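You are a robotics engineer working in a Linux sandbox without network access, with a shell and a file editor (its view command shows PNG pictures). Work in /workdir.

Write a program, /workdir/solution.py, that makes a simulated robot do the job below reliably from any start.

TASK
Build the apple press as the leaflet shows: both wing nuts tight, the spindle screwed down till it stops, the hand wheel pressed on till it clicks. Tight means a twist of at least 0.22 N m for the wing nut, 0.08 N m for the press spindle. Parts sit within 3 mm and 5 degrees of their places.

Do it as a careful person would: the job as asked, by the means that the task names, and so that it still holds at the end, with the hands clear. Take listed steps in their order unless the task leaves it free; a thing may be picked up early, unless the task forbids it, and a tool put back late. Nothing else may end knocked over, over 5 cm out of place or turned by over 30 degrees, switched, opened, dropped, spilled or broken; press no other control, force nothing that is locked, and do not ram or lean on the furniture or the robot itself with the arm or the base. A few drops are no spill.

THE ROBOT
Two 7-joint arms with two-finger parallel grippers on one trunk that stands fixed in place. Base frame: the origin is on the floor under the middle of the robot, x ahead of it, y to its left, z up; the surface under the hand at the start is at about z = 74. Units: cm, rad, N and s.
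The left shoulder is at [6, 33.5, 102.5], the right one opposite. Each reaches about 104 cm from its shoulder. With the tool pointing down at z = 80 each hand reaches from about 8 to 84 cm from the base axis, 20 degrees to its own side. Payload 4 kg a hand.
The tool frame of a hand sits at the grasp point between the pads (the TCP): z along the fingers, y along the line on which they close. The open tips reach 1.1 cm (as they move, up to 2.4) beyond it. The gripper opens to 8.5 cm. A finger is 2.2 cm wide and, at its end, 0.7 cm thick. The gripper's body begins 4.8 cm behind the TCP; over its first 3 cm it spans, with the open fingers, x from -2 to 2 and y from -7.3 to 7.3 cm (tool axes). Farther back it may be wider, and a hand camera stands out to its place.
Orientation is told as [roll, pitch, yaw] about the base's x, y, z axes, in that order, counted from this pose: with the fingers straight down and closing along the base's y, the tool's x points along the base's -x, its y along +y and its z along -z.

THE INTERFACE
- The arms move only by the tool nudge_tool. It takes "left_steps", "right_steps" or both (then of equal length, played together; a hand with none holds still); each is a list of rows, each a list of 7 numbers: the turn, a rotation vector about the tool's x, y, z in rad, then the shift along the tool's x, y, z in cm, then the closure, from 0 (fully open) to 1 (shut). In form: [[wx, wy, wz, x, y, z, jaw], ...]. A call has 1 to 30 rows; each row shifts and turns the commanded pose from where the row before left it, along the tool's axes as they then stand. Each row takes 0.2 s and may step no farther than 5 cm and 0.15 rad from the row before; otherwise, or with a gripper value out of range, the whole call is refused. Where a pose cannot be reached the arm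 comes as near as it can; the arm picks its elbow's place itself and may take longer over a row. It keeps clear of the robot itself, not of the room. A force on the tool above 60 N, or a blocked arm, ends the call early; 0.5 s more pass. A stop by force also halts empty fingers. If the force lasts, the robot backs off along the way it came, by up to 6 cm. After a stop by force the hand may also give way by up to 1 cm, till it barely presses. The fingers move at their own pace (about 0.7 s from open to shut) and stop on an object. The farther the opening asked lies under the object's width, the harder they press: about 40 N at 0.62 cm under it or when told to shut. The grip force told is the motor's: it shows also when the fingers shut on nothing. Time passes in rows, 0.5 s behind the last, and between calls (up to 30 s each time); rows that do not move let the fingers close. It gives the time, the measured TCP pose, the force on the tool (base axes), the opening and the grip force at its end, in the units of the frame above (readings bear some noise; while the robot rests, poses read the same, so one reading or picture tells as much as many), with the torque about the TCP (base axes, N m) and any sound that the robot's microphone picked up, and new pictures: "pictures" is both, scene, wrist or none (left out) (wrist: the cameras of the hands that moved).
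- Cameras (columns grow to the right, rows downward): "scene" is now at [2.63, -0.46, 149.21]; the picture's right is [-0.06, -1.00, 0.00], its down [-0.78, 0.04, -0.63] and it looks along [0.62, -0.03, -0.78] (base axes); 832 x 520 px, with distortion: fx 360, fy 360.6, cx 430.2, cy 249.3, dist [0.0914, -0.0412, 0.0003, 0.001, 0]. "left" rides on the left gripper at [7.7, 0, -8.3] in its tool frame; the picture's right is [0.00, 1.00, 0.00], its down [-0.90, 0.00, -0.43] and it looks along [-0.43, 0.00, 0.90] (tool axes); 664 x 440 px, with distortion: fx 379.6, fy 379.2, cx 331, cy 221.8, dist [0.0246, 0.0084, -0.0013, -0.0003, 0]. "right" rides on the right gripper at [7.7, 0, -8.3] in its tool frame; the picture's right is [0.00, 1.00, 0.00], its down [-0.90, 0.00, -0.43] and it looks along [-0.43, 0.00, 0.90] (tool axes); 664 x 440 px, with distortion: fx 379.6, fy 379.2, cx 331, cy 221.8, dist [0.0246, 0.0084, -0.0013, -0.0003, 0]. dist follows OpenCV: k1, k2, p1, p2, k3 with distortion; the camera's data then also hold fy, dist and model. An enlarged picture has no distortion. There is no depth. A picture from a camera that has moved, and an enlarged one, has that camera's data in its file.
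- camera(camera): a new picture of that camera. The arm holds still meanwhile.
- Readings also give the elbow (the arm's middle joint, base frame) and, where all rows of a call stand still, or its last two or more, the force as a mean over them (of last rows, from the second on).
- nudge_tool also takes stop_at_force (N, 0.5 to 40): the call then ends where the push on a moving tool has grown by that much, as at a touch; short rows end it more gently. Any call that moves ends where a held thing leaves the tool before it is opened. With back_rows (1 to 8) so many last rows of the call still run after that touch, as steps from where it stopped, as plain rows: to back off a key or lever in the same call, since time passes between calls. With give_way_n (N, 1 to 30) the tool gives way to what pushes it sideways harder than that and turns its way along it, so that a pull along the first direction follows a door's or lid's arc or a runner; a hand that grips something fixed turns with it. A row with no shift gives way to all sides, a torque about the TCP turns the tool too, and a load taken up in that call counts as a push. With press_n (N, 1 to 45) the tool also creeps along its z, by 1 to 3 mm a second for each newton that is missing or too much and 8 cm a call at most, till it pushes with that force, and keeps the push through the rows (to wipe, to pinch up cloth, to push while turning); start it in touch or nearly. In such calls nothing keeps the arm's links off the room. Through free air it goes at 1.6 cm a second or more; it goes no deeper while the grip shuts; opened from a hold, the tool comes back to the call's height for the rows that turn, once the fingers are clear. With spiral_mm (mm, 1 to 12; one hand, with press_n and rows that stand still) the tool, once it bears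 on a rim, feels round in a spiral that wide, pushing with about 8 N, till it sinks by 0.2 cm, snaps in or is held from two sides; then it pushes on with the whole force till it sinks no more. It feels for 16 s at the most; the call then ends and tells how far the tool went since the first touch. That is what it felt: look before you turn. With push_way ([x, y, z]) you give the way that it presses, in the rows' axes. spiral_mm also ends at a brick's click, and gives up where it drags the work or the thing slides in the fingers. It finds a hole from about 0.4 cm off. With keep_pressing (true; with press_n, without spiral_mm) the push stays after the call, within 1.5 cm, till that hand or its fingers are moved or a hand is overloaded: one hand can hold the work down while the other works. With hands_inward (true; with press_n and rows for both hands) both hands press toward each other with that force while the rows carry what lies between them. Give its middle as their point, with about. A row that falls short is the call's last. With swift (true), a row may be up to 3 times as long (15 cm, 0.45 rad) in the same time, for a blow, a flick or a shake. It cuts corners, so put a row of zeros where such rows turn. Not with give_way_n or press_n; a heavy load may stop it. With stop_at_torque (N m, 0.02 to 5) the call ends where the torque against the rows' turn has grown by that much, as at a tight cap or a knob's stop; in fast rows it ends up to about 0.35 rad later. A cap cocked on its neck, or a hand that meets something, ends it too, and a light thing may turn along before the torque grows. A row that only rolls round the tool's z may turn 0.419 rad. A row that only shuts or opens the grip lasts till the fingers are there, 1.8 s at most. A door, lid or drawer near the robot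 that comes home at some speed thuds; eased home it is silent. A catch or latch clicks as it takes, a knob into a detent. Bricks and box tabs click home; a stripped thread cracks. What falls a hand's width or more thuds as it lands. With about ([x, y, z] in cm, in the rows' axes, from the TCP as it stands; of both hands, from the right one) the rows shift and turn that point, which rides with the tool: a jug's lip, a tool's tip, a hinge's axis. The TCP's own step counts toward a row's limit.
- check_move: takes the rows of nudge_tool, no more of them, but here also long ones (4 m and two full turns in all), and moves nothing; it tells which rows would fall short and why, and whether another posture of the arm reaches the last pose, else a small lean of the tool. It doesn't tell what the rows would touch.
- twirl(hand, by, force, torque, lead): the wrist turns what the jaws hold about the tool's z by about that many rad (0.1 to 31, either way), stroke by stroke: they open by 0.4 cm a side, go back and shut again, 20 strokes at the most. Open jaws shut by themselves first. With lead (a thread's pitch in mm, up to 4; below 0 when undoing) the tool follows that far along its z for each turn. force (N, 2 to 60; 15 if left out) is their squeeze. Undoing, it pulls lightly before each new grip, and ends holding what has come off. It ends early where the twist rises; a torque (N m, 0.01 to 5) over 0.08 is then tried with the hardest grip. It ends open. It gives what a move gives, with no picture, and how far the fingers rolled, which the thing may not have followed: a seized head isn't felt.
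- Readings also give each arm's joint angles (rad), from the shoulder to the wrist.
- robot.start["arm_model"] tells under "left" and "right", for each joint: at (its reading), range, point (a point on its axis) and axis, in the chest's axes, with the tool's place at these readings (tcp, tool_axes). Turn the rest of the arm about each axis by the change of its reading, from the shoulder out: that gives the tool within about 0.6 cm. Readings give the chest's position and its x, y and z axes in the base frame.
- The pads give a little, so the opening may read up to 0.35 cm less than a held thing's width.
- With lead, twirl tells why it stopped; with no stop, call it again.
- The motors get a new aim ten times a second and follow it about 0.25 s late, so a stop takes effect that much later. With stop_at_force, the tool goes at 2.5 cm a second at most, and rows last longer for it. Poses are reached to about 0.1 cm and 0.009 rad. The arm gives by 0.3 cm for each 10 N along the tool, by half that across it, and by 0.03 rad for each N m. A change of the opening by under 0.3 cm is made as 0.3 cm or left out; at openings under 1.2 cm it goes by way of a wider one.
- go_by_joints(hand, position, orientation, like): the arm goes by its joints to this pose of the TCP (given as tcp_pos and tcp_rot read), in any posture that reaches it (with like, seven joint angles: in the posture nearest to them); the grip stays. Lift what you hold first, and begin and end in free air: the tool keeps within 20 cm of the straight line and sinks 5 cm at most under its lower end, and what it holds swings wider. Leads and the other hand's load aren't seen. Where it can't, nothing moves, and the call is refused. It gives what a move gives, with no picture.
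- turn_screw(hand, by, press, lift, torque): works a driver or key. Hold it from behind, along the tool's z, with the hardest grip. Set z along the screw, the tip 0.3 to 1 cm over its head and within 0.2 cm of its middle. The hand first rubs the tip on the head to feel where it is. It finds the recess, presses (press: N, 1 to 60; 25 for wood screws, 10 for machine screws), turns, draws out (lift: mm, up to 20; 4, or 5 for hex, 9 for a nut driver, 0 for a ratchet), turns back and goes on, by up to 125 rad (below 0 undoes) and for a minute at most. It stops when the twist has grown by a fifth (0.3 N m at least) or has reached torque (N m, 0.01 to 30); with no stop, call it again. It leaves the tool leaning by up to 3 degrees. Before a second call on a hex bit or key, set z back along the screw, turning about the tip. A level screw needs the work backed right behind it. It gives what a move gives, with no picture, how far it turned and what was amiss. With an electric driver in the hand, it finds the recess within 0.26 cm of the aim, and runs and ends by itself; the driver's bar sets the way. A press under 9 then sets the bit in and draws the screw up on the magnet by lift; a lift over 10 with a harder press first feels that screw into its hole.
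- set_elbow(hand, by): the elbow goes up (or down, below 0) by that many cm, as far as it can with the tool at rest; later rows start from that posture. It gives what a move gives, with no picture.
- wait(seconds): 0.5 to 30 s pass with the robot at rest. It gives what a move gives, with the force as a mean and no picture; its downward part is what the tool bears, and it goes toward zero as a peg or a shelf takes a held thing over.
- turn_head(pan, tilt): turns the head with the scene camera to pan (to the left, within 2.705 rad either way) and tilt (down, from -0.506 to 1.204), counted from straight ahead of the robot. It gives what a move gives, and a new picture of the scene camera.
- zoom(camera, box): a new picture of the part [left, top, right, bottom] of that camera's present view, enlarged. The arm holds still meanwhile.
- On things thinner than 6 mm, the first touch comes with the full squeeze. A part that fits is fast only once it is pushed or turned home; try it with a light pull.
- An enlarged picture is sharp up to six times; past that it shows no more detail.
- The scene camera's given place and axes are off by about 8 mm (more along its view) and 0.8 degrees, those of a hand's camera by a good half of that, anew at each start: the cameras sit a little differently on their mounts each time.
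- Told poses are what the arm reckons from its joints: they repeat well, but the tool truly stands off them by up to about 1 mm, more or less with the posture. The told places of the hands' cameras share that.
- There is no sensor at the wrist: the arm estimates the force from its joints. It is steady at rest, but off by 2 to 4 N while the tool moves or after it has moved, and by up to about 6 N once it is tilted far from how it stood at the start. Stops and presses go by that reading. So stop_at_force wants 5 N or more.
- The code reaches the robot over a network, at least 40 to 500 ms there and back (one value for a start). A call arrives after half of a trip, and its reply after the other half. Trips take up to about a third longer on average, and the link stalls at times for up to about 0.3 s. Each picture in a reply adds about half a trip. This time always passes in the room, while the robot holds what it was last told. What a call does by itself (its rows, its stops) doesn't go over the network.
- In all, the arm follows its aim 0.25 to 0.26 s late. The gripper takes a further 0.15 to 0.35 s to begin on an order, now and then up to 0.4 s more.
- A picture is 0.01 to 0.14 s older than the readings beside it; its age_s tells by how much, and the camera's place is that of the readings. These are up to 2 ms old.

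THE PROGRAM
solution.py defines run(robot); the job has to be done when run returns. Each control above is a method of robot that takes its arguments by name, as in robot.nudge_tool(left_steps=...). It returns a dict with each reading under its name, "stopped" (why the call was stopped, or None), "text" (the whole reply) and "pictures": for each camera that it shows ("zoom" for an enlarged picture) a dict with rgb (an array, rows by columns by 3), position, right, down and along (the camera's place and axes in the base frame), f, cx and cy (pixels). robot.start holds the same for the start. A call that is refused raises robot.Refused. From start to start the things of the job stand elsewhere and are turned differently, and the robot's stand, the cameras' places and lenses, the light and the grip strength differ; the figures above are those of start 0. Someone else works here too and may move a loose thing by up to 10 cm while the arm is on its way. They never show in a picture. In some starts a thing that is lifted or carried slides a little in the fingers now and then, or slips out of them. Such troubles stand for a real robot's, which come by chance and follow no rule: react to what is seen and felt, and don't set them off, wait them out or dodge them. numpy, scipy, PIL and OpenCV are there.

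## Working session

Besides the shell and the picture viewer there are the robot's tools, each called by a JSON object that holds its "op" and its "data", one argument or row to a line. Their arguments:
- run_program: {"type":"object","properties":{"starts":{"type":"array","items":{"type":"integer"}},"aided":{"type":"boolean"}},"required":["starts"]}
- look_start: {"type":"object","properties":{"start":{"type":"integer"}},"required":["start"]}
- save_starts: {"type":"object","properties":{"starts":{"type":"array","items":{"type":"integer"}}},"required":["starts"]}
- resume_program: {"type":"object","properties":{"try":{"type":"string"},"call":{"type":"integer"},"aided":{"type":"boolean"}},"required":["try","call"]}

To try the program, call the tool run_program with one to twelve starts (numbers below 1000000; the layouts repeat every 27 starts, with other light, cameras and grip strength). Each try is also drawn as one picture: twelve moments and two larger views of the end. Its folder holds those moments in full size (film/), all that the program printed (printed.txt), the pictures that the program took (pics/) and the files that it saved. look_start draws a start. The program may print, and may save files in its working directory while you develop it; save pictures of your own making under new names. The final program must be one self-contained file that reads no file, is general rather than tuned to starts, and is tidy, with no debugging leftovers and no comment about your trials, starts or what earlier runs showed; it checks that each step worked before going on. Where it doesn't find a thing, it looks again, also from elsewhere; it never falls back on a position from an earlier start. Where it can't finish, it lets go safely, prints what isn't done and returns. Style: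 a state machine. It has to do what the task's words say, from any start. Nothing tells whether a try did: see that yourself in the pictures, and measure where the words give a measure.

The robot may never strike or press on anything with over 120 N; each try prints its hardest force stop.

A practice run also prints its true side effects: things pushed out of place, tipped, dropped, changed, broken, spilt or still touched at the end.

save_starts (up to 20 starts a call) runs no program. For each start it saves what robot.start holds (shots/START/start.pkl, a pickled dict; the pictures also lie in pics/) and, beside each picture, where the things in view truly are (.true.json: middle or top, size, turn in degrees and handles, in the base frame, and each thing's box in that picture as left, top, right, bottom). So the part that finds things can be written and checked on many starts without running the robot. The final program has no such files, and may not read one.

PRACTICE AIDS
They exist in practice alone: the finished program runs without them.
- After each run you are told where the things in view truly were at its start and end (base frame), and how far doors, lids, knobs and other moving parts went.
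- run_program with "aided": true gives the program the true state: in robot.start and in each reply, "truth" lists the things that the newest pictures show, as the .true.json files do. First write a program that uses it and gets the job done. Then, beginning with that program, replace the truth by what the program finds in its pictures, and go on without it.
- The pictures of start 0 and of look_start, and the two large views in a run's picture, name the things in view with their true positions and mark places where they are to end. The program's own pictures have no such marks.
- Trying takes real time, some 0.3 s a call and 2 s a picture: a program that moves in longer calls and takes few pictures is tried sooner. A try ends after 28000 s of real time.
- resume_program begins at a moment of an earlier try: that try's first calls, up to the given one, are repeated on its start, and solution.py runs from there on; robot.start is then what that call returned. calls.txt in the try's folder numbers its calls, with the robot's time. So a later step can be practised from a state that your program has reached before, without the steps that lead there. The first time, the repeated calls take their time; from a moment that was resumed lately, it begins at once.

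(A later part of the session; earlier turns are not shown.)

```bash
cd /workdir && cat src/60_parts.py; cat tmp/sub.py; cat dev/hook.py; cat dev/rv.py
```

```text
# ------------------------------------------------------------------------------- the parts

Grip = namedtuple('Grip', 'tool width spare cost rough drop')
Rest = namedtuple('Rest', 'pose yaws')
Kind = namedtuple('Kind', 'name count shape twins grips rests score support')
LEANS = (0, 8, 15, 22, 28, 34, 40, 46, 52)
LIFT = 2.5


def pinches(contact, closing, depth, width, spare, leans=LEANS, up=Z, cost=0.0, rough=False, drop=0.0):
    """Grips that close along an axis, leaning about it, with the pads' low corner depth under the contact.

    They open by spare more than the width. Rough grips serve only to move a part to a better place.
    Grips with a drop let go that far above the seat, where the fingers would not fit lower down.
    """
    grips, side = [], np.cross(closing, up)
    for lean in map(radians, leans):
        back, across = up * cos(lean) + side * sin(lean), side * cos(lean) - up * sin(lean)
        inset = min(PAD, depth / (abs(sin(lean)) + cos(lean)))
        overlap = (depth - inset * abs(sin(lean))) / cos(lean)
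        origin = contact + back * (tip(width) - overlap) - np.sign(lean) * across * (PAD - inset)
        for way in (np.array(closing, float), -np.array(closing, float)):
            tool = frame(np.c_[np.cross(back, way), way, -back], origin)
            grips.append(Grip(tool, width, spare, cost, rough, drop))
    return grips


def either_way(leans):
    return sorted({*leans, *(-lean for lean in leans)})


def spins(count):
    return np.array([turn(Z * 2 * pi * k / count) for k in range(count)])


def flips(height):
    return np.r_[spins(2), turn(X * pi, Z * height / 2) @ spins(2)]


def fan(count, period=2 * pi):
    return np.arange(count) * period / count


def resting(yaws=(0.0,), height=0.0, tilt=(0.0, 0.0, 0.0)):
    return Rest(shift(Z * (TABLE + height)) @ turn(tilt), yaws)


def up_at(tilt):
    """The way up, in the axes of a part that is tilted about its x."""
    return np.array([0.0, sin(tilt), cos(tilt)])


NUT_TIPPED, PLATE_TIPPED, CUP_TIPPED, SPINDLE_LYING = 2.0, 1.96, -1.485, 1.44


def pan_grips():
    return [grip for way in map(heading, np.radians(range(30, 331, 15)))
            for grip in pinches(7.79 * way + 2.1 * Z, way, 0.68, 0.43, 0.8, either_way(LEANS))]


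def stave_grips():
    leans = (0, 4, 8, 12, 15, 18, 22, 28, 34, 40, 46, 52, 58)
    lying = [-lean for lean in range(22, 71, 6)]
    return (pinches((0, 0, 8.0), X, 1.1, 0.9, 1.0, leans)
            + pinches((0, 0.35, 8.35), X, 0.65, 0.9, 0.7, leans, cost=0.4)
            + pinches((0, 0, 8.0), Y, 1.0, 2.6, 1.0, cost=0.4)
            + pinches((0, 0, 8.55), Y, 0.45, 2.6, 0.8, cost=1.5, drop=0.8)
            + pinches((0, 0, 8.1), Y, 0.3, 2.6, 1.0, lying, X, cost=1.0)
            + pinches((0, 0, 8.6), Y, 0.3, 2.6, 0.8, lying, X, cost=3.0, drop=0.8)
            + pinches((0, -0.5, 8.0), X, 0.8, 0.9, 1.0, lying, -Y, cost=1.0)
            + [grip for z in (2.0, 4.5, 7.0) for closing, up, depth, width in ((Y, X, 0.3, 2.6), (X, -Y, 0.3, 0.9))
               for grip in pinches((0, 0, z), closing, depth, width, 1.0, either_way(LEANS), up, 1.0, True)])


def plate_grips():
    leans = LEANS + (58, 64)
    return (pinches((0, 0, 7.5), X, 1.1, 2.78, 1.4, leans)
            + pinches((0, 0, 5.5), X, 1.0, 2.78, 1.4, either_way(leans), up_at(PLATE_TIPPED), 1, True))


def beam_grips():
    ways = (((0, 4, 1.1), X, 0.85, 3.4, Z), ((0.8, 0, 1), Z, 0.7, 2.0, X), ((0.8, 4, 1), Z, 0.7, 2.0, X))
    return sum((pinches(contact, closing, depth, width, 1.0, either_way(LEANS), up, 1 + contact[1], True)
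                for contact, closing, depth, width, up in ways), pinches((0, 0, 1.1), X, 0.85, 3.4, 1.4))


def nut_grips():
    leans = range(-72, 73, 4)
    return (pinches((0, 0, 1.65), X, 0.58, 4.0, 1.0, leans, Y)
            + pinches((0, 0, 1.6), X, 0.38, 4.0, 1.0, leans, up_at(NUT_TIPPED), 6))


KNURL_MIDDLE, KNURL_WIDTH = Z * (NECK + COLLAR) / 2, 2 * KNURL


def spindle_grips():
    """The knurl is round, so the fingers may also come at it from the side."""
    leans, up = either_way(LEANS + (58, 64)), up_at(SPINDLE_LYING)
    grips = pinches((0, 0, 4.2), X, 0.85, 1.18, 1.0, leans, up, 1, True)
    for cant, depth in ((0, 1.05), (0.21, 0.68), (-0.21, 0.68), (0.42, 0.35), (-0.42, 0.35)):
        closing, canted = apply(turn(Z * cant), (X, up))
        grips += pinches(KNURL_MIDDLE, closing, depth, KNURL_WIDTH, 1.0, leans, canted, 4 * abs(cant), abs(cant) > 0.3)
    return grips


def cup_grips():
    return (pinches((0, 0, 2.9), X, 1.2, 4.8, 1.4)
            + pinches((0, 0, 2.0), X, 1.0, 4.7, 1.4, either_way(LEANS), up_at(CUP_TIPPED), 1, True)
            + pinches((0, 0, 1.2), -X, 1.0, 4.6, 1.4, LEANS, -Z, 0, True))


UPRIGHT = [resting()]

# A part begins in the first of its rests, and can be put down in any of them.
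KINDS = {kind.name: kind for kind in (
    Kind('base', 1, BASE, spins(1), [], [resting(np.arange(-0.32, 0.33, 0.04))], 1.1, 0.3),
    Kind('leaflet', 1, LEAFLET, spins(1), [], [resting(np.arange(-0.51, 0.52, 0.03))], 0.95, 0.3),
    Kind('rack', 1, RACK, spins(2), [], [resting(fan(52, pi))], 0.5, 0.3),
    Kind('pan', 1, PAN, spins(1), pan_grips(), [resting(fan(60))], 1.5, 0.35),
    Kind('hoop', 1, HOOP, spins(24), pinches((5.385, 0, 1.3), X, 1.05, 1.73, 1.4, either_way(LEANS)),
         UPRIGHT, 1.0, 0.35),
    Kind('plate', 1, PLATE, spins(24), plate_grips(),
         [*UPRIGHT, resting(height=4.51, tilt=X * PLATE_TIPPED)], 0.9, 0.35),
    Kind('stand', 1, STAND, spins(1), [], UPRIGHT, 0.9, 0.3),
    Kind('beam', 1, BEAM, flips(BEAM_THICKNESS), beam_grips(),
         [resting(fan(62, pi)), resting(height=1.2, tilt=-Y * pi / 4), resting(height=1.7, tilt=-Y * pi / 2)],
         0.6, 0.35),
    Kind('wheel', 1, WHEEL, spins(24), pinches((0, 0, 0.8), X, 0.62, 5.7, 1.2), UPRIGHT, 0.85, 0.35),
    Kind('spindle', 1, SPINDLE, spins(24), spindle_grips(), [resting(fan(62), 0.56, X * SPINDLE_LYING)], 1.0, 0.3),
    Kind('cup', 1, CUP, spins(24), cup_grips(), [*UPRIGHT, resting(height=2.1, tilt=X * CUP_TIPPED)], 0.5, 0.35),
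    Kind('nut', 2, NUT, spins(2), nut_grips(),
         [resting(fan(32), BOSS, X * pi / 2), resting(height=1.14, tilt=X * NUT_TIPPED)], 0.5, 0.3),
    Kind('stave', 10, STAVE, flips(STAVE_LENGTH), stave_grips(), [resting(fan(32, pi), 0.45, -Y * pi / 2)], 0.6, 0.3))}


def twins_at(kind, pose):
    """The turns that leave a part as it looks, with the same side up."""
    return kind.twins[np.linalg.norm((pose @ kind.twins - pose)[:, 2, :3], axis=1) < 0.2]


def levelled(kind, pose):
    """A part's pose, brought into the nearest of its rests on the table."""
    twin, rest = max(itertools.product(pose @ kind.twins, kind.rests),
                     key=lambda pair: pair[0][2, :3] @ pair[1].pose[2, :3])
    level = turn(Z * yaw_of(twin @ inverse(rest.pose))) @ rest.pose
    return shift(apply(twin - level, kind.shape.middle) * (1, 1, 0)) @ level


class Thing:
    """A thing on the table: where it is, what it stands in, which step put it in, and whether that is done."""

    def __init__(self, kind, pose, carrier=None):
        self.kind, self.shape, self.name = kind, kind.shape, kind.name
        self.pose, self.carrier, self.rise, self.step = pose, carrier, LIFT, None
        self.done = self.seen = self.lost = self.reachable = False
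        self.shunned, self.decoys = [], []

    def solids(self):
        return self.shape.placed(self.pose)

    def skin(self):
        return apply(self.pose, self.shape.skin)

    def grounded(self):
        """The pose brought straight down onto the table."""
        lowest = self.skin()[:, 2].min()
        return lifted(self.pose, np.clip(lowest, TABLE, TABLE + 0.12) - lowest)

    def settle(self, pose, carrier, rise):
        """Notes that the part has got somewhere by itself. Where it is nearly at rest on the table, it is so."""
        self.pose, self.carrier, self.rise, self.step = pose, carrier, rise, None
        self.done = self.seen = self.reachable = False
        if not carrier:
            level = levelled(self.kind, pose)
            if min(np.abs(apply(pose @ twin - level, self.shape.skin)).max() for twin in self.kind.twins) < 0.55:
                self.pose = level
            elif self.skin()[:, 2].min() < TABLE + 0.4:
                self.pose = self.grounded()
        return self.pose

    @property
    def fallen(self):
        return not self.carrier and not np.allclose(self.pose[2], self.kind.rests[0].pose[2], atol=0.15)

    def twins(self):
        return self.kind.twins if self.fallen else twins_at(self.kind, self.pose)
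def _p(p): return '/workdir/'+(p if '/' in p else 'src/'+p+('' if p.endswith('.py') else '.py'))
def sub(p,a,b):
    p=_p(p); s=open(p).read(); assert s.count(a)==1,(p,s.count(a),a); open(p,'w').write(s.replace(a,b))
def cut(p,start,end,new):
    """replace from start (inclusive) up to end (exclusive; None = EOF)"""
    p=_p(p); s=open(p).read(); a=s.index(start); b=s.index(end,a+1) if end else len(s)
    open(p,'w').write(s[:a]+new+s[b:])
# ---- dev hook (not part of the final program)
import pickle as _pk, traceback as _tb, time as _tm, os as _os, base64 as _b64, zlib as _zl, types as _ty
_LOG=open('log.txt','w'); _REC=[]; _STATE={'clock':0,'n':0,'truth':None,'stop':None}; _os.makedirs('dbg',exist_ok=True)
_G=globals()
def note(*a):
    with np.printoptions(precision=3,suppress=True,linewidth=200):
        print('[%d %.0f]'%(_STATE['n'],_STATE['clock']),*[('%.3f'%x if isinstance(x,float) else x) for x in a],file=_LOG,flush=True)
class _Proxy:
    def __init__(s,r): s._r=r; s.start=r.start; s.Refused=r.Refused
    def __getattr__(s,name):
        f=getattr(s._r,name)
        def call(**k):
            _STATE['n']+=1
            if len(_REC)>_G.get('_MOST',1500): raise RuntimeError('too many calls')
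            try: r=f(**k)
            except s.Refused as e:
                _REC.append((name,k,('refused',str(e)))); note('REFUSED',name,e); raise
            _STATE['clock']=r.get('clock',_STATE['clock']); _STATE['truth']=r.get('truth',_STATE['truth'])
            q=dict(r); q['pictures']={c:{**p,'rgb':None} for c,p in r.get('pictures',{}).items()}
            _REC.append((name,k,q))
            extra=[l for l in r['text'].split('\n') if l and not l.startswith(('clock','left_','right_','chest','head pan','every row','truth','picture','hardest press','stops so far')) and 'joints allow' not in l]
            if r['stopped'] or (extra and name not in('zoom','camera')):
                h='left' if 'left_steps' in k or k.get('hand')=='left' else 'right'
                note('  <%s>'%name,'|'.join(extra).replace('the force on the tool changed by as much as was asked','FORCE').replace("; the commanded pose now lies on the row's line, as far along as the tool got",'')[:300],'F',np.array(r.get(h+'_contact_force',0)),'T',np.array(r.get(h+'_torque',0)))
            return r
        return call
def _named():
    d={}
    for k,kind in KINDS.items():
        d[id(kind)]=('kind',k); d[id(kind.shape)]=('shape',k)
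        for i,r in enumerate(kind.rests): d[id(r)]=('rest',k,i)
    for i,s in enumerate(STEPS): d[id(s)]=('step',i)
    return d
def _freeze(o,memo,named):
    if id(o) in named: return ('@named',named[id(o)])
    if isinstance(o,_Proxy): return ('@robot',)
    if isinstance(o,_ty.MethodType): return ('@method',_freeze(o.__self__,memo,named),o.__name__)
    if isinstance(o,tuple) and hasattr(o,'_fields'): return ('@nt',type(o).__name__,{k:_freeze(v,memo,named) for k,v in o._asdict().items()})
    if type(o) in (list,tuple,set): return ('@'+type(o).__name__,[_freeze(v,memo,named) for v in o])
    if isinstance(o,dict): return ('@dict',type(o).__name__,[(_freeze(k,memo,named),_freeze(v,memo,named)) for k,v in o.items()])
    if isinstance(o,Exception): return ('@trouble',str(o),_freeze(getattr(o,'doubt',None),memo,named))
    if _G.get(type(o).__name__) is type(o) and hasattr(o,'__dict__'):
        if type(o).__name__ in('View','Chart'): return None
        if id(o) not in memo: memo[id(o)]=None; memo[id(o)]=(type(o).__name__,{k:_freeze(v,memo,named) for k,v in o.__dict__.items()})
        return ('@obj',id(o))
    return o
def _thaw(f,memo,live,robot):
    if not isinstance(f,tuple): return f
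    t=lambda x:_thaw(x,memo,live,robot); k=f[0]
    if k=='@named':
        n=f[1]; return STEPS[n[1]] if n[0]=='step' else KINDS[n[1]] if n[0]=='kind' else KINDS[n[1]].shape if n[0]=='shape' else KINDS[n[1]].rests[n[2]]
    if k=='@robot': return robot
    if k=='@trouble': return Trouble(f[1],t(f[2]))
    if k=='@method': return getattr(t(f[1]),f[2])
    if k=='@nt':
        c=_G[f[1]]; return c(**{**dict.fromkeys(c._fields),**{a:t(b) for a,b in f[2].items() if a in c._fields}})
    if k in('@list','@tuple','@set'): return {'@list':list,'@tuple':tuple,'@set':set}[k](t(v) for v in f[1])
    if k=='@dict': return (dict if f[1]=='dict' else _G[f[1]])({t(a):t(b) for a,b in f[2]})
    if f[1] not in live:
        c,d=memo[f[1]]; live[f[1]]=o=object.__new__(_G[c]); o.__dict__.update({a:t(b) for a,b in d.items()})
        if c=='Job' and 'number' in d: _upgrade(o)
        if c=='Job' and 'detours' not in d: o.detours=Counter()
        if c=='Job' and 'shifts' not in d: o.shifts=Counter(); o.turns=Counter(); o.offsets={}; o.reviewed=bool(o.reviews)
    return live[f[1]]
def _upgrade(j):
    j.step=STEPS[min(j.number,len(STEPS)-1)]; j.setbacks=Counter(); j.reviews=0; j.aside={}; base=j.bench.named('base')
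    for t in j.bench.things:
        t.step=min((q for q in STEPS[:j.number+1] if q.part==t.name),key=lambda q:t.shape.apart(t.pose,base[0].pose@q.offset),default=None) if t.__dict__.pop('built') else None
        t.done=bool(t.step) and t is not j.__dict__.get('seated')
    del j.number
_vinit=View.__init__
def _view_init(s,picture,*a,**k): _vinit(s,picture,*a,**k); s.rgb=picture['rgb']; s.n=_STATE['n']
View.__init__=_view_init
def _delta(a,b): return 'd',(b[:3,3]-a[:3,3]),'deg',np.degrees(turn_between(a,b)).round(1)
_match=Bench.match
def _dev_match(s,views,thing,freedoms,pose=None,shape=None):
    m=_match(s,views,thing,freedoms,pose,shape); note('   match',thing.name,'sup %.2f n %d'%(m.support,m.count),*_delta(thing.pose if pose is None else pose,m.pose),'col %.2f'%m.colour)
    for v in views:
        if not hasattr(v,'dbg'): v.dbg=v.rgb.copy(); v.best={}
        if v.best.get(id(thing),-1)>m.support: continue
        if id(thing) in v.best: v.dbg=v.rgb.copy()
        v.best[id(thing)]=m.support
        for u in v.project(v.outline(shape or thing.shape,m.pose,s.solids(thing))[0]): cv2.circle(v.dbg,(int(u[0]*16),int(u[1]*16)),12,(0,255,255) if not thing.step and thing.name!='base' else (0,255,0),-1,cv2.LINE_AA,4)
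        cv2.imwrite('dbg/%04d.jpg'%v.n,v.dbg[...,::-1])
    return m
Bench.match=_dev_match
_find=Bench.find
def _dev_find(s,chart,kind,*a,**k):
    t=_find(s,chart,kind,*a,**k); note('   find',kind.name,None if t is None else (t[:3,3],round(np.degrees(yaw_of(t))),t[2,:3])); return t
Bench.find=_dev_find
_hunt=Bench.hunt
def _dev_hunt(s,chart,thing,seats):
    b=_hunt(s,chart,thing,seats); t=b and b.pose
    if t is None: note('   hunt',thing.name,None); return t
    c=apply(t,(thing.shape.skin.min(0)+thing.shape.skin.max(0))/2); q=_STATE['truth'] and min(_STATE['truth'],key=lambda q:np.linalg.norm(q['centre']-c))
    note('   hunt',thing.name,c,'tilt %.0f'%np.degrees(acos(min(1,t[2,2]))),*(('truth',q['name'],q['centre']-c,'tilt',q['tilt']) if q else ()),"SEAT" if b.carrier else ""); return b
Bench.hunt=_dev_hunt
_read=Hand.read
def _dev_read(s,r): _read(s,r); s.squeeze=float(r[s.side+'_grip_force']); s.force=np.array(r[s.side+'_contact_force'],float)
Hand.read=_dev_read
_swing=Hand.swing
def _dev_swing(s,pose): d=s.drift(); r=_swing(s,pose); note('   swing',s.side,'drift %.2f -> %.2f'%(d,s.drift()),r); return r
Hand.swing=_dev_swing
def _lean(T): return round(np.degrees(acos(min(1,-T[2,2]))))
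_twist=Hand.twist
def _dev_twist(s): t=_twist(s); note('     twist',float(t),'F',s.force,'sq',s.squeeze,'q6 %.2f q7 %.2f'%(s.joints[5],s.wound())); return t
Hand.twist=_dev_twist
def _wrap_state(name):
    f=getattr(Job,name)
    def g(s):
        memo={}; top=_freeze(s,memo,_named()); _pk.dump((top,memo,_STATE['n'],name),open('dbg/%04d_%s.snap'%(_STATE['n'],name),'wb'))
        p=getattr(s,'plan',None); t=_tm.process_time()
        if name=='approach': note('== PLAN',STEPS.index(s.step),p.thing.name,p.thing.pose[:3,3],p.hand.side,'w %.1f cost %.1f'%(p.grip.width,p.cost),'lean',_lean(p.thing.pose@p.grip.tool),_lean(p.goal.anchor.pose@p.offset@p.grip.tool),'' if p.goal.final else 'STAGE')
        if name in('search','survey','recover','review','centre','drag','finish'): note('>>',name)
        if _STATE['stop'] and _STATE['stop'](s,name): note('dev stop'); return None
        nominal=p and p.thing.pose
        try: r=f(s)
        except Trouble as e: note('!! TROUBLE in',name,':',e); raise
        extra=()
        if name=='review': extra=[x for t,o in s.offsets.items() for x in (t.name,o[:2])]
        if name=='advance' and s.turns[s.thing]: extra=('turns',float(s.turns[s.thing]))
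        if p and name=='grasp': extra=('gap',p.hand.gap,'sq',p.hand.squeeze,'F',p.hand.force)
        if p and name=='insert': extra=_delta(p.goal.anchor.pose@p.offset,p.thing.pose)
        if name.startswith('reach') and s.hand: extra=(s.hand.side,'lean',_lean(s.hand.aim))
        if name.startswith(('turn','press')): extra=(s.strokes,'at',apply(inverse(s.bench.named('base')[0].pose),s.thing.pose[:3,3]))
        if p and name=='inspect' and _STATE['truth']:
            c=apply(p.thing.pose,(p.thing.shape.skin.min(0)+p.thing.shape.skin.max(0))/2); q=min(_STATE['truth'],key=lambda q:np.linalg.norm(q['centre']-c)); note('   truth',q['name'],q['centre']-c,q['yaw'],'tilt',q['tilt'],q['foot_top_z'])
        if extra or _tm.process_time()-t>8: note('  ',name,*extra,'cpu %.0f'%(_tm.process_time()-t))
        return r
    g.__name__=name; setattr(Job,name,g)
for _n in ('prepare','survey','choose','approach','grasp','carry','align','insert','reach_nut','turn_nut','reach_spindle','turn_spindle','press_wheel','advance','release','inspect','search','recover','review','centre','drag','finish'):
    if hasattr(Job,_n): _wrap_state(_n)
if '_STOP' in _G: _STATE['stop']=_STOP
_run=run
def run(robot):
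    try:
        P=_Proxy(robot)
        if '_SNAP' in _G:
            cands=[]
            for z in _SNAP:
                top,memo,n,name=_pk.loads(_zl.decompress(_b64.b64decode(z))); job=_thaw(top,memo,{},P); job.state=getattr(job,name)
                cands.append((sum(np.linalg.norm(h.pose[:3,3]-robot.start[h.side+'_tcp_pos']) for h in job.bench.hands if h.side+'_tcp_pos' in robot.start),n,job))
            e,_STATE['n'],job=min(cands,key=lambda c:c[0]); note('resume, off',e)
            _G.get('_resume',lambda j:j.run())(job)
        else: _run(P)
    except Exception as e: note(_tb.format_exc() if not isinstance(e,Trouble) else 'END'); print('DEV CRASH',repr(e)[:200])
    finally:
        note('cpu',_tm.process_time()); st=dict(robot.start); st['pictures']={}
        _pk.dump((st,_REC),open('rec.pkl','wb'))
"""Views of a run: R=Run('011_start10'); R.view(n); R.job(n)"""
from sv import *
import sol,os,types
from PIL import Image
_h=open('/workdir/dev/hook.py').read(); _G=sol.__dict__; _ty=types
exec(_h[_h.index('def _thaw'):_h.index('_vinit=')])
Hand.clicked=False; Job.stalls=0; Thing.lost=False; Thing.decoys=[]; Thing.step=None
class Run:
    def __init__(s,name):
        s.d=glob.glob(f'/workdir/runs/{name}*')[0]; s.start,s.rec=pickle.load(open(s.d+'/rec.pkl','rb'))
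        s.snaps=sorted(glob.glob(s.d+'/dbg/*.snap'),key=lambda f:(int(os.path.basename(f)[:4]),os.path.getmtime(f))); s.n0=int(open(s.d+'/log.txt').readline()[1:].split()[0]) if 'resume' in open(s.d+'/log.txt').readline() else 0
        fs=sorted(glob.glob(s.d+'/pics/*.png'),key=lambda f:int(os.path.basename(f).split('_')[0])); ns=[s.n0+1+i for i,c in enumerate(s.rec) if c[0] in('zoom','camera')]
        s.pics=dict(zip(ns[::-1],fs[::-1]))
    def job(s,n,name=''):
        f=(s.snaps[:1]+[f for f in s.snaps if int(os.path.basename(f)[:4])<=n and name in os.path.basename(f)])[-1]; top,memo,_,_=pickle.load(open(f,'rb')); return _thaw(top,memo,{},None)
    def call(s,n): return s.rec[n-1-s.n0]
    def hand(s,n,side=None):
        name,k,r=s.call(n); side=side or k.get('camera') or k.get('hand') or ('left' if 'left_steps' in k else 'right')
        while side+'_tcp_rot' not in r: n-=1; r=s.call(n)[2] if n>s.n0 else s.start
        j=s.job(max(n,36)); h=j.bench.hands[side=='right']; h.load=None; h.read(r); return h
    def view(s,n):
        name,k,r=s.call(n); p=dict(list(r['pictures'].values())[0]); h=s.hand(n)
        p['rgb']=np.array(Image.open(s.pics[n]).convert('RGB'))
        v=View(p,h.correction,h.solids(),h.ground); v.rgb=p['rgb']; v.hand=h; return v
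def show(ims,cols=2,scale=1.0): print('shown'); montage(ims,'/workdir/tmp/a.png',cols,None,scale)
def states(R,name,kind=None):
    for f in R.snaps:
        if '_'+name in f:
            n=int(os.path.basename(f)[:4]); j=R.job(n,name)
            if j.plan and (kind is None or j.plan.thing.name in kind): yield n,j
def centre(th,T): return apply(T,(th.shape.skin.min(0)+th.shape.skin.max(0))/2)
def truth(R,n,c):
    t=R.call(n)[2].get('truth'); return t and min(t,key=lambda q:np.linalg.norm(q['centre']-c))
```

```bash
cd /workdir && ls runs/037_start142 | head; grep -n -A60 ">> review" runs/037_start142/log.txt | cut -c1-170 | head -150
```

```text
calls.txt
dbg
film
film.png
log.txt
pics
printed.txt
rec.pkl
solution.py
182:[378 693] >> review
183-[382 700]    match base sup 0.59 n 334 d [-0.033  0.006 -0.298] deg [0.  0.  0.8] col 0.00
184-[382 700]    match cup sup 0.84 n 175 d [-0.11   0.268 -0.147] deg [0. 0. 0.] col 0.00
185-[382 700]    match hoop sup 0.62 n 484 d [ 0.157 -0.019 -0.1  ] deg [0. 0. 0.] col 0.00
186-[382 700]    match plate sup 0.80 n 280 d [ 0.257  0.009 -0.227] deg [0. 0. 0.] col 0.00
187-[382 700]    review hoop [ 0.157 -0.019] plate [0.257 0.009] cpu 2
188-[382 700] >> centre
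189-[385 708]    match plate sup 0.87 n 149 d [-0.054 -0.062 -0.004] deg [0. 0. 0.] col 0.00
190-[388 712]    match plate sup 0.75 n 144 d [-0.074  0.034 -0.169] deg [0. 0. 0.] col 0.00
191:[393 719] >> review
192-[397 726]    match base sup 0.54 n 337 d [-0.025  0.164 -0.306] deg [0.  0.  0.4] col 0.00
193-[397 726]    match cup sup 0.86 n 174 d [-0.084 -0.01  -0.117] deg [0. 0. 0.] col 0.00
194-[397 726]    match hoop sup 0.63 n 484 d [ 0.154 -0.185 -0.049] deg [0. 0. 0.] col 0.00
195-[397 726]    match plate sup 0.76 n 280 d [-0.082 -0.085 -0.173] deg [0. 0. 0.] col 0.00
196-[397 726]    review hoop [ 0.154 -0.185] plate [-0.082 -0.085] cpu 1
197-[397 726] >> centre
198-[400 732]    match hoop sup 1.00 n 53 d [-0.04  -0.195 -0.133] deg [0. 0. 0.] col 0.00
199-[403 736]    match hoop sup 0.95 n 49 d [ 0.03   0.016 -0.219] deg [0. 0. 0.] col 0.00
200:[408 743] >> review
201-[412 748]    match base sup 0.52 n 336 d [-0.02   0.148 -0.291] deg [0.  0.  0.4] col 0.00
202-[412 748]    match cup sup 0.87 n 174 d [-0.096 -0.028 -0.152] deg [0. 0. 0.] col 0.00
203-[412 748]    match hoop sup 0.66 n 485 d [ 0.136 -0.003 -0.118] deg [0. 0. 0.] col 0.00
204-[412 748]    match plate sup 0.74 n 280 d [-0.102 -0.14  -0.227] deg [0. 0. 0.] col 0.00
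205-[412 748]    review hoop [ 0.136 -0.003] plate [-0.102 -0.14 ] cpu 1
206-[412 748] >> centre
207-[415 754]    match plate sup 0.92 n 148 d [-0.339 -0.145 -0.192] deg [0. 0. 0.] col 0.00
208-[418 758]    match plate sup 0.86 n 139 d [-0.407  0.06  -0.308] deg [0. 0. 0.] col 0.00
209:[423 765] >> review
210-[427 770]    match base sup 0.52 n 335 d [-0.212 -0.069 -0.279] deg [0.  0.  0.1] col 0.00
211-[427 770]    match cup sup 0.90 n 174 d [ 0.099  0.133 -0.094] deg [0. 0. 0.] col 0.00
212-[427 770]    match hoop sup 0.75 n 484 d [ 0.312  0.218 -0.077] deg [0. 0. 0.] col 0.00
213-[427 770]    match plate sup 0.68 n 280 d [ 0.225  0.159 -0.181] deg [0. 0. 0.] col 0.00
214-[427 770]    review hoop [0.312 0.218] plate [0.225 0.159] cpu 2
215-[427 770] >> centre
216-[430 778]    match hoop sup 1.00 n 59 d [-0.09   0.044 -0.178] deg [0. 0. 0.] col 0.00
217-[433 782]    match hoop sup 0.99 n 42 d [-0.163  0.184 -0.237] deg [0. 0. 0.] col 0.00
218:[438 790] >> review
219-[442 795]    match base sup 0.50 n 338 d [ 0.022  0.17  -0.191] deg [0.  0.  0.5] col 0.00
220-[442 795]    match cup sup 0.77 n 172 d [-0.052 -0.016 -0.088] deg [0. 0. 0.] col 0.00
221-[442 795]    match hoop sup 0.63 n 485 d [-0.234 -0.284 -0.163] deg [0. 0. 0.] col 0.00
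222-[442 795]    match plate sup 0.63 n 280 d [-0.177 -0.236 -0.148] deg [0. 0. 0.] col 0.00
223-[442 795]    review hoop [-0.234 -0.284] plate [-0.177 -0.236] cpu 2
224-[442 795] >> centre
225-[445 803]    match hoop sup 1.00 n 54 d [-0.41   0.024 -0.128] deg [0. 0. 0.] col 0.00
226-[448 808]    match hoop sup 0.97 n 51 d [-0.414  0.005 -0.144] deg [0. 0. 0.] col 0.00
227:[453 815] >> review
228-[459 826]    match base sup 0.47 n 337 d [-0.014  0.054 -0.086] deg [0.  0.  0.4] col 0.00
229-[459 826]    match cup sup 0.76 n 172 d [-0.055 -0.022 -0.129] deg [0. 0. 0.] col 0.00
230-[459 826]    match hoop sup 0.61 n 484 d [ 0.037 -0.167 -0.247] deg [0. 0. 0.] col 0.00
231-[459 826]    match plate sup 0.57 n 280 d [-0.184 -0.253 -0.211] deg [0. 0. 0.] col 0.00
232-[459 826]    review hoop [ 0.037 -0.167] plate [-0.184 -0.253] cpu 2
233-[459 826] >> centre
234-[461 833]    swing left drift 0.56 -> 0.01 True
235-[463 835]    match hoop sup 0.94 n 80 d [ 0.053  0.232 -0.108] deg [0. 0. 0.] col 0.00
236-[466 840]    match hoop sup 0.93 n 52 d [ 0.072  0.208 -0.241] deg [0. 0. 0.] col 0.00
237:[471 846] >> review
238-[475 851]    match base sup 0.52 n 334 d [-0.014  0.138 -0.201] deg [0.  0.  0.4] col 0.00
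239-[475 851]    match cup sup 0.81 n 174 d [-0.103 -0.074 -0.234] deg [0. 0. 0.] col 0.00
240-[475 851]    match hoop sup 0.69 n 483 d [ 0.374  0.067 -0.212] deg [0. 0. 0.] col 0.00
241-[475 851]    match plate sup 0.63 n 280 d [ 0.031 -0.042 -0.171] deg [0. 0. 0.] col 0.00
242-[475 851]    review hoop [0.374 0.067] plate [ 0.031 -0.042] cpu 2
243-[475 851] >> centre
244-[478 860]    match hoop sup 0.99 n 68 d [ 0.108  0.37  -0.167] deg [0. 0. 0.] col 0.00
245-[481 864]    match hoop sup 1.00 n 54 d [ 0.088  0.425 -0.225] deg [0. 0. 0.] col 0.00
246:[486 872] >> review
247-[490 878]    match base sup 0.61 n 336 d [-0.011 -0.022 -0.368] deg [0.  0.  0.8] col 0.00
248-[490 878]    match cup sup 0.88 n 174 d [-0.079  0.188 -0.012] deg [0. 0. 0.] col 0.00
249-[490 878]    match hoop sup 0.76 n 484 d [0.065 0.459 0.058] deg [0. 0. 0.] col 0.00
250-[490 878]    match plate sup 0.73 n 280 d [-0.002  0.084 -0.075] deg [0. 0. 0.] col 0.00
251-[490 878]    review hoop [0.065 0.459] plate [-0.002  0.084] cpu 1
252-[490 878] == PLAN 14 beam [ 51.31  -10.648  74.   ] left w 3.4 cost 0.7 lean 15 15 
253-[494 888]    match beam sup 0.89 n 211 d [-0.037 -0.121 -0.079] deg [0.  0.  0.3] col 0.72
254-[497 893]    match beam sup 0.90 n 107 d [-0.069  0.214 -0.144] deg [ 0.  0. -0.] col 0.75
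255-[499 897]    grasp gap 3.400 sq 41.000 F [ 1.3 -0.6 -6.4] cpu 0
256-[503 902]    match beam sup 0.78 n 88 d [-0.082  0.212 -0.176] deg [-0.  -0.1  0.1] col 0.00
257-[503 902]    match base sup 0.50 n 148 d [ 0.053 -0.033  0.   ] deg [0. 0. 0.] col 0.00
258-[503 902]    match base sup 0.54 n 142 d [-0.203  0.138  0.   ] deg [0. 0. 0.] col 0.00
259-[506 910]   <nudge_tool> stopped in row 21 (left hand): FORCE F [ 1.8 -1.6 -2.6] T [ 0.03  0.46 -0.17]
260-[508 913]   <nudge_tool> stopped in row 6 (left hand): FORCE F [-1.7 -1.6 -4.1] T [0.17 0.49 0.17]
261-[510 916]   <nudge_tool> stopped in row 7 (left hand): FORCE F [ 1.  -1.6 -4. ] T [ 0.19  0.33 -0.02]
262-[512 919]   <nudge_tool> stopped in row 9 (left hand): FORCE F [ 2.1 -3.1 -5.4] T [-0.17  0.02  0.11]
263-[514 922]   <nudge_tool> stopped in row 7 (left hand): FORCE F [ 2.7 -4.2 -3.7] T [-0.09  0.05  0.05]
264-[514 922]    insert d [-0.112 -0.074  0.865] deg [-0.2  0.1  0. ] cpu 0
265-[519 926]    match beam sup 0.84 n 358 d [-0.1    0.01   0.739] deg [4.3 0.2 0.1] col 0.00
266-[519 926] !! TROUBLE in inspect : the beam does not sit right
267-[519 926] >> recover
268-[520 928] == PLAN 14 beam [67.502 15.286 93.089] left w 3.4 cost 0.2 lean 24 28 
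269-[522 929]    match beam sup 0.94 n 212 d [0.027 0.088 0.041] deg [0.5 0.  0.3] col 0.00
270-[525 933]    match beam sup 0.83 n 115 d [-0.049 -0.021  0.073] deg [ 0.   0.  -0.1] col 0.00
271-[527 938]   <nudge_tool> stopped in row 11 (left hand): the arm was blocked; the commanded pose is now the measured one F [ 4.7  0.1 -4.1] T [-0.04  0.14 -0.03]
272-[527 938] !! TROUBLE in grasp : the beam did not come up
273-[527 938] >> recover
274-[529 942]   <nudge_tool> stopped in row 3 (left hand): the arm was blocked; the commanded pose is now the measured one F [  3.1 -10.8  -9.8] T [ 0.12 -0.55  0.16]
275-[529 942] !! TROUBLE in carry : the left hand was stopped on its way
276-[529 942] >> recover
277-[530 944]   <nudge_tool> stopped in row 6 (left hand): FORCE F [ 2.4 -0.4 -5.2] T [-0.11  0.41 -0.16]
278-[531 946] >> search
279-[540 960]    match base sup 0.07 n 1653 d [-0.004 -0.1    0.   ] deg [0. 0. 0.] col 0.00
280-[540 960]    match base sup 0.10 n 1660 d [-0.133 -0.329  0.   ] deg [0. 0. 0.] col 0.00
281-[540 960]    match rack sup 0.60 n 599 d [ 0.103 -0.472  0.   ] deg [0. 0. 0.] col 0.00
282-[540 960]    match beam sup 0.31 n 37 d [ 0.258 -0.729  0.005] deg [ 0.  -0.   4.7] col 0.00
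283-[540 960]    hunt beam None
284-[540 960]    search cpu 14
285-[540 960] >> survey
286-[557 1000]    match beam sup 0.57 n 48 d [ 0.038 -0.75  -0.012] deg [ 0.  -0.   4.8] col 0.00
287-[557 1000]    hunt beam None
288-[557 1000]    survey cpu 22
289:[557 1000] >> review
290-[562 1031]    match base sup 0.02 n 336 d [-0.23   0.11  -0.025] deg [ 0.  0. -0.] col 0.00
291-[562 1031] !! TROUBLE in review : the base is no longer in its place
292-[562 1031] >> recover
293-[562 1031] >> search
294-[569 1048]    swing left drift 0.46 -> 0.00 True
295-[573 1052]    match base sup 0.07 n 1664 d [ 0.027 -0.17   0.   ] deg [0. 0. 0.] col 0.00
296-[573 1052]    match base sup 0.08 n 1647 d [-0.081 -0.442  0.   ] deg [0. 0. 0.] col 0.00
297-[573 1052]    match rack sup 0.63 n 612 d [-0.016 -0.161  0.   ] deg [0. 0. 0.] col 0.00
298-[573 1052]    match base sup 0.11 n 1657 d [-0.166 -0.286 -0.031] deg [0.  0.  1.7] col 0.00
299-[573 1052]    find base None
300-[573 1052] >> survey
301-[590 1079]    match base sup 0.20 n 999 d [-0.812 -0.344  0.01 ] deg [0.  0.  0.9] col 0.00
302-[590 1079]    find base None
303-[590 1079]    match beam sup 0.37 n 49 d [-0.09  -0.619 -0.011] deg [ 0.  -0.  -0.7] col 0.00
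304-[590 1079]    hunt beam [61.479 22.564 92.517] tilt 96 
305-[590 1079]    survey cpu 22
306-[590 1079] !! TROUBLE in choose : the base or the beam was not found
307-[590 1079] >> recover
308-[590 1079] >> survey
309-[592 1105]    swing right drift 0.60 -> 0.01 True
310-[602 1120]    swing left drift 0.67 -> 0.01 True
311-[610 1131]    match base sup 0.16 n 1204 d [ 0.084 -0.168 -0.135] deg [0.  0.  2.5] col 0.00
312-[610 1131]    find base None
313-[610 1131] !! TROUBLE in choose : the base or the beam was not found
314-[610 1131] >> recover
315-[610 1131] >> survey
316-[629 1162]    match base sup 0.16 n 1224 d [-0.278 -0.24  -0.062] deg [0.  0.  1.8] col 0.00
317-[629 1162]    find base None
318-[629 1162] !! TROUBLE in choose : the base or the beam was not found
319-[629 1162] >> recover
320-[629 1162] >> survey
321-[631 1171]    swing right drift 0.69 -> 0.01 True
322-[642 1187]    swing left drift 0.60 -> 0.01 True
323-[650 1197]    match base sup 0.21 n 961 d [-0.85  -0.461  0.017] deg [0.  0.  0.3] col 0.00
324-[650 1197]    find base None
325-[650 1197] !! TROUBLE in choose : the base or the beam was not found
326-[650 1197] >> recover
327-[650 1197] >> finish
328-[651 1203] cpu 183.137
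```

```bash
cd /workdir && cat src/20_shapes.py; for d in runs/029* runs/032* runs/037* runs/027*; do echo $d $(grep -E "^\[[0-9 ]+\]    review" $d/log.txt | sed 's/^\[[0-9 ]*\] *review//' | tr '\n' '|' | tr -s ' ' | cut -c1-400); done
```

```text
# ------------------------------------------------------------------------------ the shapes

class Shape:
    """Solids that take up room, and the edges, round walls and coloured spots that show."""

    def __init__(self, solids, edges=(), barrels=(), marks=()):
        self.solids, self.barrels = list(solids), list(barrels)
        self.edges = np.vstack([np.zeros((0, 6)), *edges])
        self.marks = [(tint, weight, np.asarray(points)[:, :3]) for tint, weight, points in marks]
        self.tint = marks[0][0] if marks else None
        self.skin = np.vstack([np.zeros((0, 3))] + [solid.surface(0.8) for solid in solids])
        self.middle = self.skin.mean(0) if solids else np.zeros(3)

    def placed(self, pose):
        return [solid.moved(pose) for solid in self.solids]

    def apart(self, pose, other):
        return float(np.linalg.norm(apply(pose - other, self.middle)))

    def outline(self, eye):
        return np.vstack([self.edges] + [flanks(barrel, eye) for barrel in self.barrels])


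def patch(xs, ys, z, spacing):
    return np.array([(x, y, z) for x in np.arange(xs[0], xs[1] + 0.01, spacing)
                     for y in np.arange(ys[0], ys[1] + 0.01, spacing)])


def mirrored(points):
    return [(side * x, y, z) for side in (-1, 1) for x, y, z in points]


DECK, SHOULDER, LEAD_IN, STUD_TOP = 5.6, 18.35, 21.15, 21.75
POSTS = ((0.0, -10.1), (0.0, 10.1))
PINS = ((-8.35, -1.75), (-8.35, 1.75), (6.0, -6.0), (6.0, 6.0))
SEAT = (-11.68, 0.0, 1.2)
SLOT_RADIUS, SLOT_FLOOR, GRATE = 5.23, 0.4, 2.0
STAVE_LENGTH, STAVE_FOOT = 9.0, 0.6
POCKETS = [flat(x, y, STAVE_FOOT) for x in (-2.5, 2.5) for y in (-8, -4, 0, 4, 8)]
BEAM_THICKNESS, PLATE_TOP = 2.0, 8.7
NECK, COLLAR, PEG = 6.49, 7.91, 9.11
ENTERED, SCREWED, WHEEL_TRAVEL = 17.6, 16.52, 0.4
KNURL, BOSS, HUB = 1.45, 0.75, 1.4
NUT_PITCH, SPINDLE_PITCH = 0.125, 0.175

BASE = Shape(
    [box((-8.8, 8.3), (-11.6, 11.6), (0, DECK - 0.17)), box((-9.2, 8.7), (-12, 12), (0, 0.7)),
     box((-15.1, -8.8), (-3.5, 3.5), (0, SEAT[2])), tube(2.74, (0, 1.65), 2.41, SEAT[:2]),
     *[tube(0.8, (DECK, SHOULDER), at=at) for at in POSTS], *[tube(1.1, (DECK, DECK + 0.5), at=at) for at in POSTS],
     *[tube(0.4, (SHOULDER, STUD_TOP), at=at) for at in POSTS], *[tube(0.36, (DECK, 6.8), at=at) for at in PINS]],
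    [oblong((-8.8, 8.3), (-11.6, 11.6), DECK - 0.2), *[ring(0.8, SHOULDER, at) for at in POSTS],
     ring(2.74, 1.65, SEAT[:2]), ring(2.41, 1.65, SEAT[:2])],
    [*[Barrel(0.8, (6.2, 18.2), at) for at in POSTS], *[Barrel(0.39, (18.6, 21.5), at) for at in POSTS]],
    [('wood', 1.0, patch((-8, 7.5), (-11, 11), DECK, 2.2)), ('red', 0.5, patch((-14.5, -9.5), (-3, 3), 1, 1.5)),
     ('wood', -0.5, oblong((-10, 9.5), (-12.8, 12.8), DECK, 2))])

RACK = Shape(
    [box((-4.5, 4.5), (-10.4, 10.4), (0, 2.2))], [oblong((-4.48, 4.48), (-10.4, 10.4), 2.2)], [],
    [('wood', 1.0, oblong((-4, 4), (-10, 10), 2.2, 1)), ('wood', -1.0, oblong((-5.3, 5.3), (-11.2, 11.2), 2.2, 1))])

STAND = Shape(
    [tube(2.8, (0, 3.0))], [ring(2.8, 3.0), ring(0.67, 3.0)], [],
    [('wood', 1.0, ring(1.8, 3.0)), ('wood', -0.5, ring(0.2, 3.0)), ('wood', -0.5, ring(3.8, 3.0))])

CARD = turn(Y * radians(32))
LEAFLET = Shape(
    [box((0, 0.6), (-21.2, 21.2), (0.3, 31.1)).moved(shift(X * x) @ turn(Z * yaw) @ CARD)
     for x, yaw in ((0, 0), (33, pi))],
    [moved(chain([(0, -21.2, 12), (0, -21.2, 0.2), (0, 21.2, 0.2), (0, 21.2, 12)], 0.5), CARD)], [],
    [('pale', 1.0, apply(CARD, [(0, y, z) for y in range(-20, 21, 2) for z in (1.2, 2.4, 9.4)])),
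     ('pale', -1.0, patch((-1.5, -1.5), (-20, 20), 0, 2)),
     ('pale', -0.3, apply(CARD, [(0, y, z) for y in (-22.5, 22.5) for z in (1.2, 2.4, 4.7)]))])

CUP = Shape(
    [tube(2.38, (2.7, 3.6), 2.2), tube(2.26, (1.4, 2.7), 2.1), tube(2.12, (0, 1.4))],
    [ring(2.4, 3.6), ring(2.25, 3.6), ring(2.09, 0)], [Barrel(2.1, (0.1, 3.5), flare=0.29)],
    [('pale', 0.5, np.vstack([ring(1.6, 2.5), ring(2.3, 3.6)])), ('pale', -0.5, ring(3.2, 3.6)),
     ('wood', -1.0, ring(1.6, 3.6)), ('red', -1.0, ring(2.3, 3.6))])

PAN_SECTOR = np.vstack([*[stroke((r, -w, GRATE), (r, w, GRATE), 0.3) for r, w in ((6.08, 1.8), (4.58, 1.2))],
                        stroke((5.88, -1.1, GRATE), (5.88, 1.1, GRATE), 0.4)])
PAN = Shape(
    [tube(8.0, (0, 2.6), 7.65), tube(8.0, (0, 0.5)), tube(6.2, (0, GRATE)), box((7.9, 10.8), (-1.3, 1.3), (0, 2.0))],
    [ring(8.01, 2.6, spacing=0.35, gap=0.2), ring(7.66, 2.6, spacing=0.35, gap=0.2), around(PAN_SECTOR, 10),
     *[stroke((8.3, y, 2.0), (10.7, y, 2.0), 0.15) for y in (-1.3, 1.3)]], [],
    [('pale', 1.0, np.vstack([ring(3.0, GRATE, spacing=1), ring(7.4, 2.6, spacing=2)])),
     ('pale', 0.5, patch((8.6, 10.4), (-0.8, 0.8), 1.5, 0.8)), ('pale', -1.0, ring(8.8, 2.6, spacing=1, gap=0.3))])

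STAVE = Shape(
    [box((-0.45, 0.45), (-1.3, 1.3), (0.2, 8.8)), box((-0.3, 0.3), (-1.15, 1.15), (0, STAVE_LENGTH))],
    [*[oblong((-0.3, 0.3), (-1.15, 1.15), z, 0.1) for z in (0, STAVE_LENGTH)],
     *[oblong((-0.45, 0.45), (-1.3, 1.3), z, 0.1) for z in (0.2, 8.8)],
     *[stroke((x, y, 0.3), (x, y, 8.7), 0.2) for x in (-0.45, 0.45) for y in (-1.3, 1.3)]], [],
    [('wood', 1.0, [(0.45, y, z + 0.5) for y in (-0.9, 0.9) for z in range(9)])])

STANDING = np.vstack([oblong((-0.45, 0.45), (-1.3, 1.3), 8.8, 0.2),
                      *[stroke((x, y, 2.0), (x, y, 8.7), 0.7) for x in (-0.45, 0.45) for y in (-1.3, 1.3)]])
FULL_RACK = Shape(RACK.solids + [solid for pocket in POCKETS for solid in STAVE.placed(pocket)],
                  [RACK.edges, *[moved(STANDING, pocket) for pocket in POCKETS]], [], RACK.marks)

HOOP = Shape(
    [tube(6.25, (0, 1.8), 5.9), tube(6.25, (1.4, 1.8), 4.65)], [ring(6.25, 1.8), ring(4.65, 1.8)], [],
    [('red', 1.0, ring(5.45, 1.8, spacing=1)), ('red', -0.5, ring(3.5, 1.8, spacing=1)),
     ('red', -0.5, ring(7.2, 1.8, spacing=1))])

PLATE = Shape(
    [tube(4.44, (0, 1.07)), tube(1.39, (1.07, 8.5)), tube(1.04, (8.5, PLATE_TOP))],
    [ring(4.44, 1.05), ring(1.36, 8.52), ring(1.04, PLATE_TOP, spacing=0.12)], [Barrel(1.39, (2.4, 8.2))],
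    [('wood', 1.0, ring(3.4, 1.2, spacing=1)), ('wood', -1.0, ring(5.3, 1.2, spacing=1))])

TOPS = {'base': Shape(BASE.solids, [ring(0.8, SHOULDER, at, 0.1) for at in POSTS],
                      [*[Barrel(0.8, (13, 18.2), at) for at in POSTS], *BASE.barrels[2:]]),
        'plate': Shape(PLATE.solids, [ring(1.36, 8.52, spacing=0.1), ring(1.04, PLATE_TOP, spacing=0.1)],
                       [Barrel(1.39, (6.5, 8.2))])}

BEAM = Shape(
    [box((-1.7, 1.7), (-11.8, 11.8), (0, BEAM_THICKNESS))],
    [*[np.vstack([oblong((-1.7, 1.7), (-11.8, 11.8), z), ring(0.65, z), *[ring(0.465, z, at) for at in POSTS]])
       for z in (0, BEAM_THICKNESS)],
     *[stroke((x, y, 0), (x, y, BEAM_THICKNESS), 0.15) for x in (-1.7, 1.7) for y in (-11.8, 11.8)]], [],
    [('red', 1.0, patch((-1.1, 1.1), (-11, 11), BEAM_THICKNESS, 2.2)),
     ('red', -1.0, oblong((-2.8, 2.8), (-12.8, 12.8), BEAM_THICKNESS, 1.5))])

WING = ((0.75, 0.2), (1.2, 0.4), (2.0, 1.3), (2.0, 1.9), (1.6, 2.2), (1.1, 2.0), (0.72, 1.1))
NUT = Shape(
    [tube(BOSS, (0, 1.1), 0.43),
     *both_sides([box((1.1, 1.98), (-0.2, 0.2), (1.3, 2.0)), box((0.7, 1.3), (-0.2, 0.2), (0.5, 1.3))])],
    [around(np.vstack([chain([(x, y, z) for x, z in WING], 0.1) for y in (-0.2, 0.2)]), 2),
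     around(np.vstack([stroke((x, -0.16, z), (x, 0.16, z), 0.08) for x, z in WING[3:6]]), 2),
     ring(0.8, 0, spacing=0.15), ring(0.8, 1.1, spacing=0.08), ring(0.43, 1.1, spacing=0.08)], [],
    [('brass', 1.0, mirrored([(0.3, 0, 0.55), (1.15, 0, 1.0), (1.5, 0, 1.5), (1.5, 0, 1.85)])),
     ('brass', -1.0, mirrored([(0.2, 0, 1.9), (1.8, 0, 0.2), (2.6, 0, 1.6), (0.4, 0, -0.6)]))])

SPINDLE = Shape(
    [tube(0.57, (0, NECK)), tube(KNURL - 0.04, (NECK, COLLAR)), tube(0.48, (COLLAR, PEG))],
    [ring(KNURL - 0.04, NECK, spacing=0.15), ring(KNURL - 0.04, COLLAR, spacing=0.15), ring(0.38, PEG), ring(0.56, 0)],
    [Barrel(0.56, (0.2, 2.4)), Barrel(0.6, (2.8, NECK)), Barrel(KNURL, (NECK, COLLAR)),
     Barrel(0.52, (COLLAR, PEG - 0.3))],
    [('pale', 1.0, [(0, 0, z) for z in np.arange(0.5, PEG, 0.5)] + [(x, 0, 7.1) for x in (-0.9, -0.5, 0.5, 0.9)] * 2),
     ('pale', -1.0, mirrored([(1.3, 0, z) for z in (0.5, 2, 3.5, 5, 8.7)]) + [(0, 0, -0.7), (0, 0, PEG + 0.7)])])

WHEEL = Shape(
    [tube(2.85, (0, 1.4), 2.15), tube(1.1, (0, 1.4), 0.52)],
    [ring(2.85, 0.9), ring(2.2, 1.3), ring(1.1, 1.4), ring(0.52, 1.4)], [],
    [('red', 1.0, np.vstack([ring(2.5, 1.4), ring(0.85, 1.4)])), ('red', -1.0, ring(3.7, 1.4))])
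runs/029_start114
runs/029_start115
runs/029_start116
runs/029_start117
runs/029_start118
runs/029_start119
runs/029_start120
runs/029_start121
runs/032_start122 hoop [0.252 0.007] plate [ 0.311 -0.03 ] cpu 2| hoop [0.107 0.034] plate [ 0.292 -0.051] cpu 2| hoop [0.119 0.047] plate [0.135 0.023] cpu 2| hoop [0.007 0.017] plate [0.135 0.023] cpu 2|
runs/032_start123 hoop [ 0.086 -0.001] plate [ 0.084 -0.033] cpu 2| hoop [0.102 0.147] plate [ 0.084 -0.033] cpu 2|
runs/032_start124 hoop [ 0.231 -0.083] plate [ 0.346 -0.149] cpu 2| hoop [0.206 0.112] plate [ 0.34 -0.144] cpu 2| hoop [0.286 0.219] plate [ 0.355 -0.132] cpu 2| hoop [ 0.103 -0.011] plate [ 0.334 -0.143] cpu 2| hoop [0.111 0.006] plate [0.067 0.084] cpu 2| hoop [0.084 0.052] plate [0.067 0.084] cpu 2|
runs/032_start125 hoop [ 0.132 -0.083] plate [ 0.22 -0.041] cpu 2| hoop [ 0.131 -0.073] plate [ 0.139 -0.068] cpu 2| hoop [ 0.08 -0.07] plate [ 0.139 -0.068] cpu 2|
runs/032_start126 hoop [-0.13 0.013] plate [-0.051 -0.031] cpu 2| hoop [-0.115 -0.048] plate [-0.051 -0.031] cpu 2|
runs/032_start127 hoop [-0.119 -0.227] plate [-0.083 -0.305] cpu 2| hoop [-0.082 0. ] plate [-0.051 -0.261] cpu 2| hoop [-0.082 -0. ] plate [-0.058 -0.064] cpu 2| hoop [-0.115 0.049] plate [-0.058 -0.064] cpu 2|
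runs/032_start128
runs/032_start129 hoop [0.111 0.08 ] plate [ 0.198 -0.008] cpu 2| hoop [0.117 0.092] plate [-0.003 0.001] cpu 2| hoop [0.005 0.168] plate [-0.003 0.001] cpu 2|
runs/037_start142 hoop [ 0.157 -0.019] plate [0.257 0.009] cpu 2| hoop [ 0.154 -0.185] plate [-0.082 -0.085] cpu 1| hoop [ 0.136 -0.003] plate [-0.102 -0.14 ] cpu 1| hoop [0.312 0.218] plate [0.225 0.159] cpu 2| hoop [-0.234 -0.284] plate [-0.177 -0.236] cpu 2| hoop [ 0.037 -0.167] plate [-0.184 -0.253] cpu 2| hoop [0.374 0.067] plate [ 0.031 -0.042] cpu 2| hoop [0.065 0.459] plate [-0.002 0.084] cpu 1|
runs/037_start148 hoop [ 0.206 -0.061] plate [ 0.215 -0.159] cpu 2| hoop [-0.118 0.188] plate [ 0.181 -0.158] cpu 2| hoop [0.161 0.025] plate [ 0.207 -0.158] cpu 2| hoop [0.166 0.034] plate [ 0.05 -0.061] cpu 2| hoop [0.016 0.039] plate [ 0.05 -0.061] cpu 1|
runs/027_start106
runs/027_start107
runs/027_start108
runs/027_start109
runs/027_start110
runs/027_start111
runs/027_start112
runs/027_start113
```

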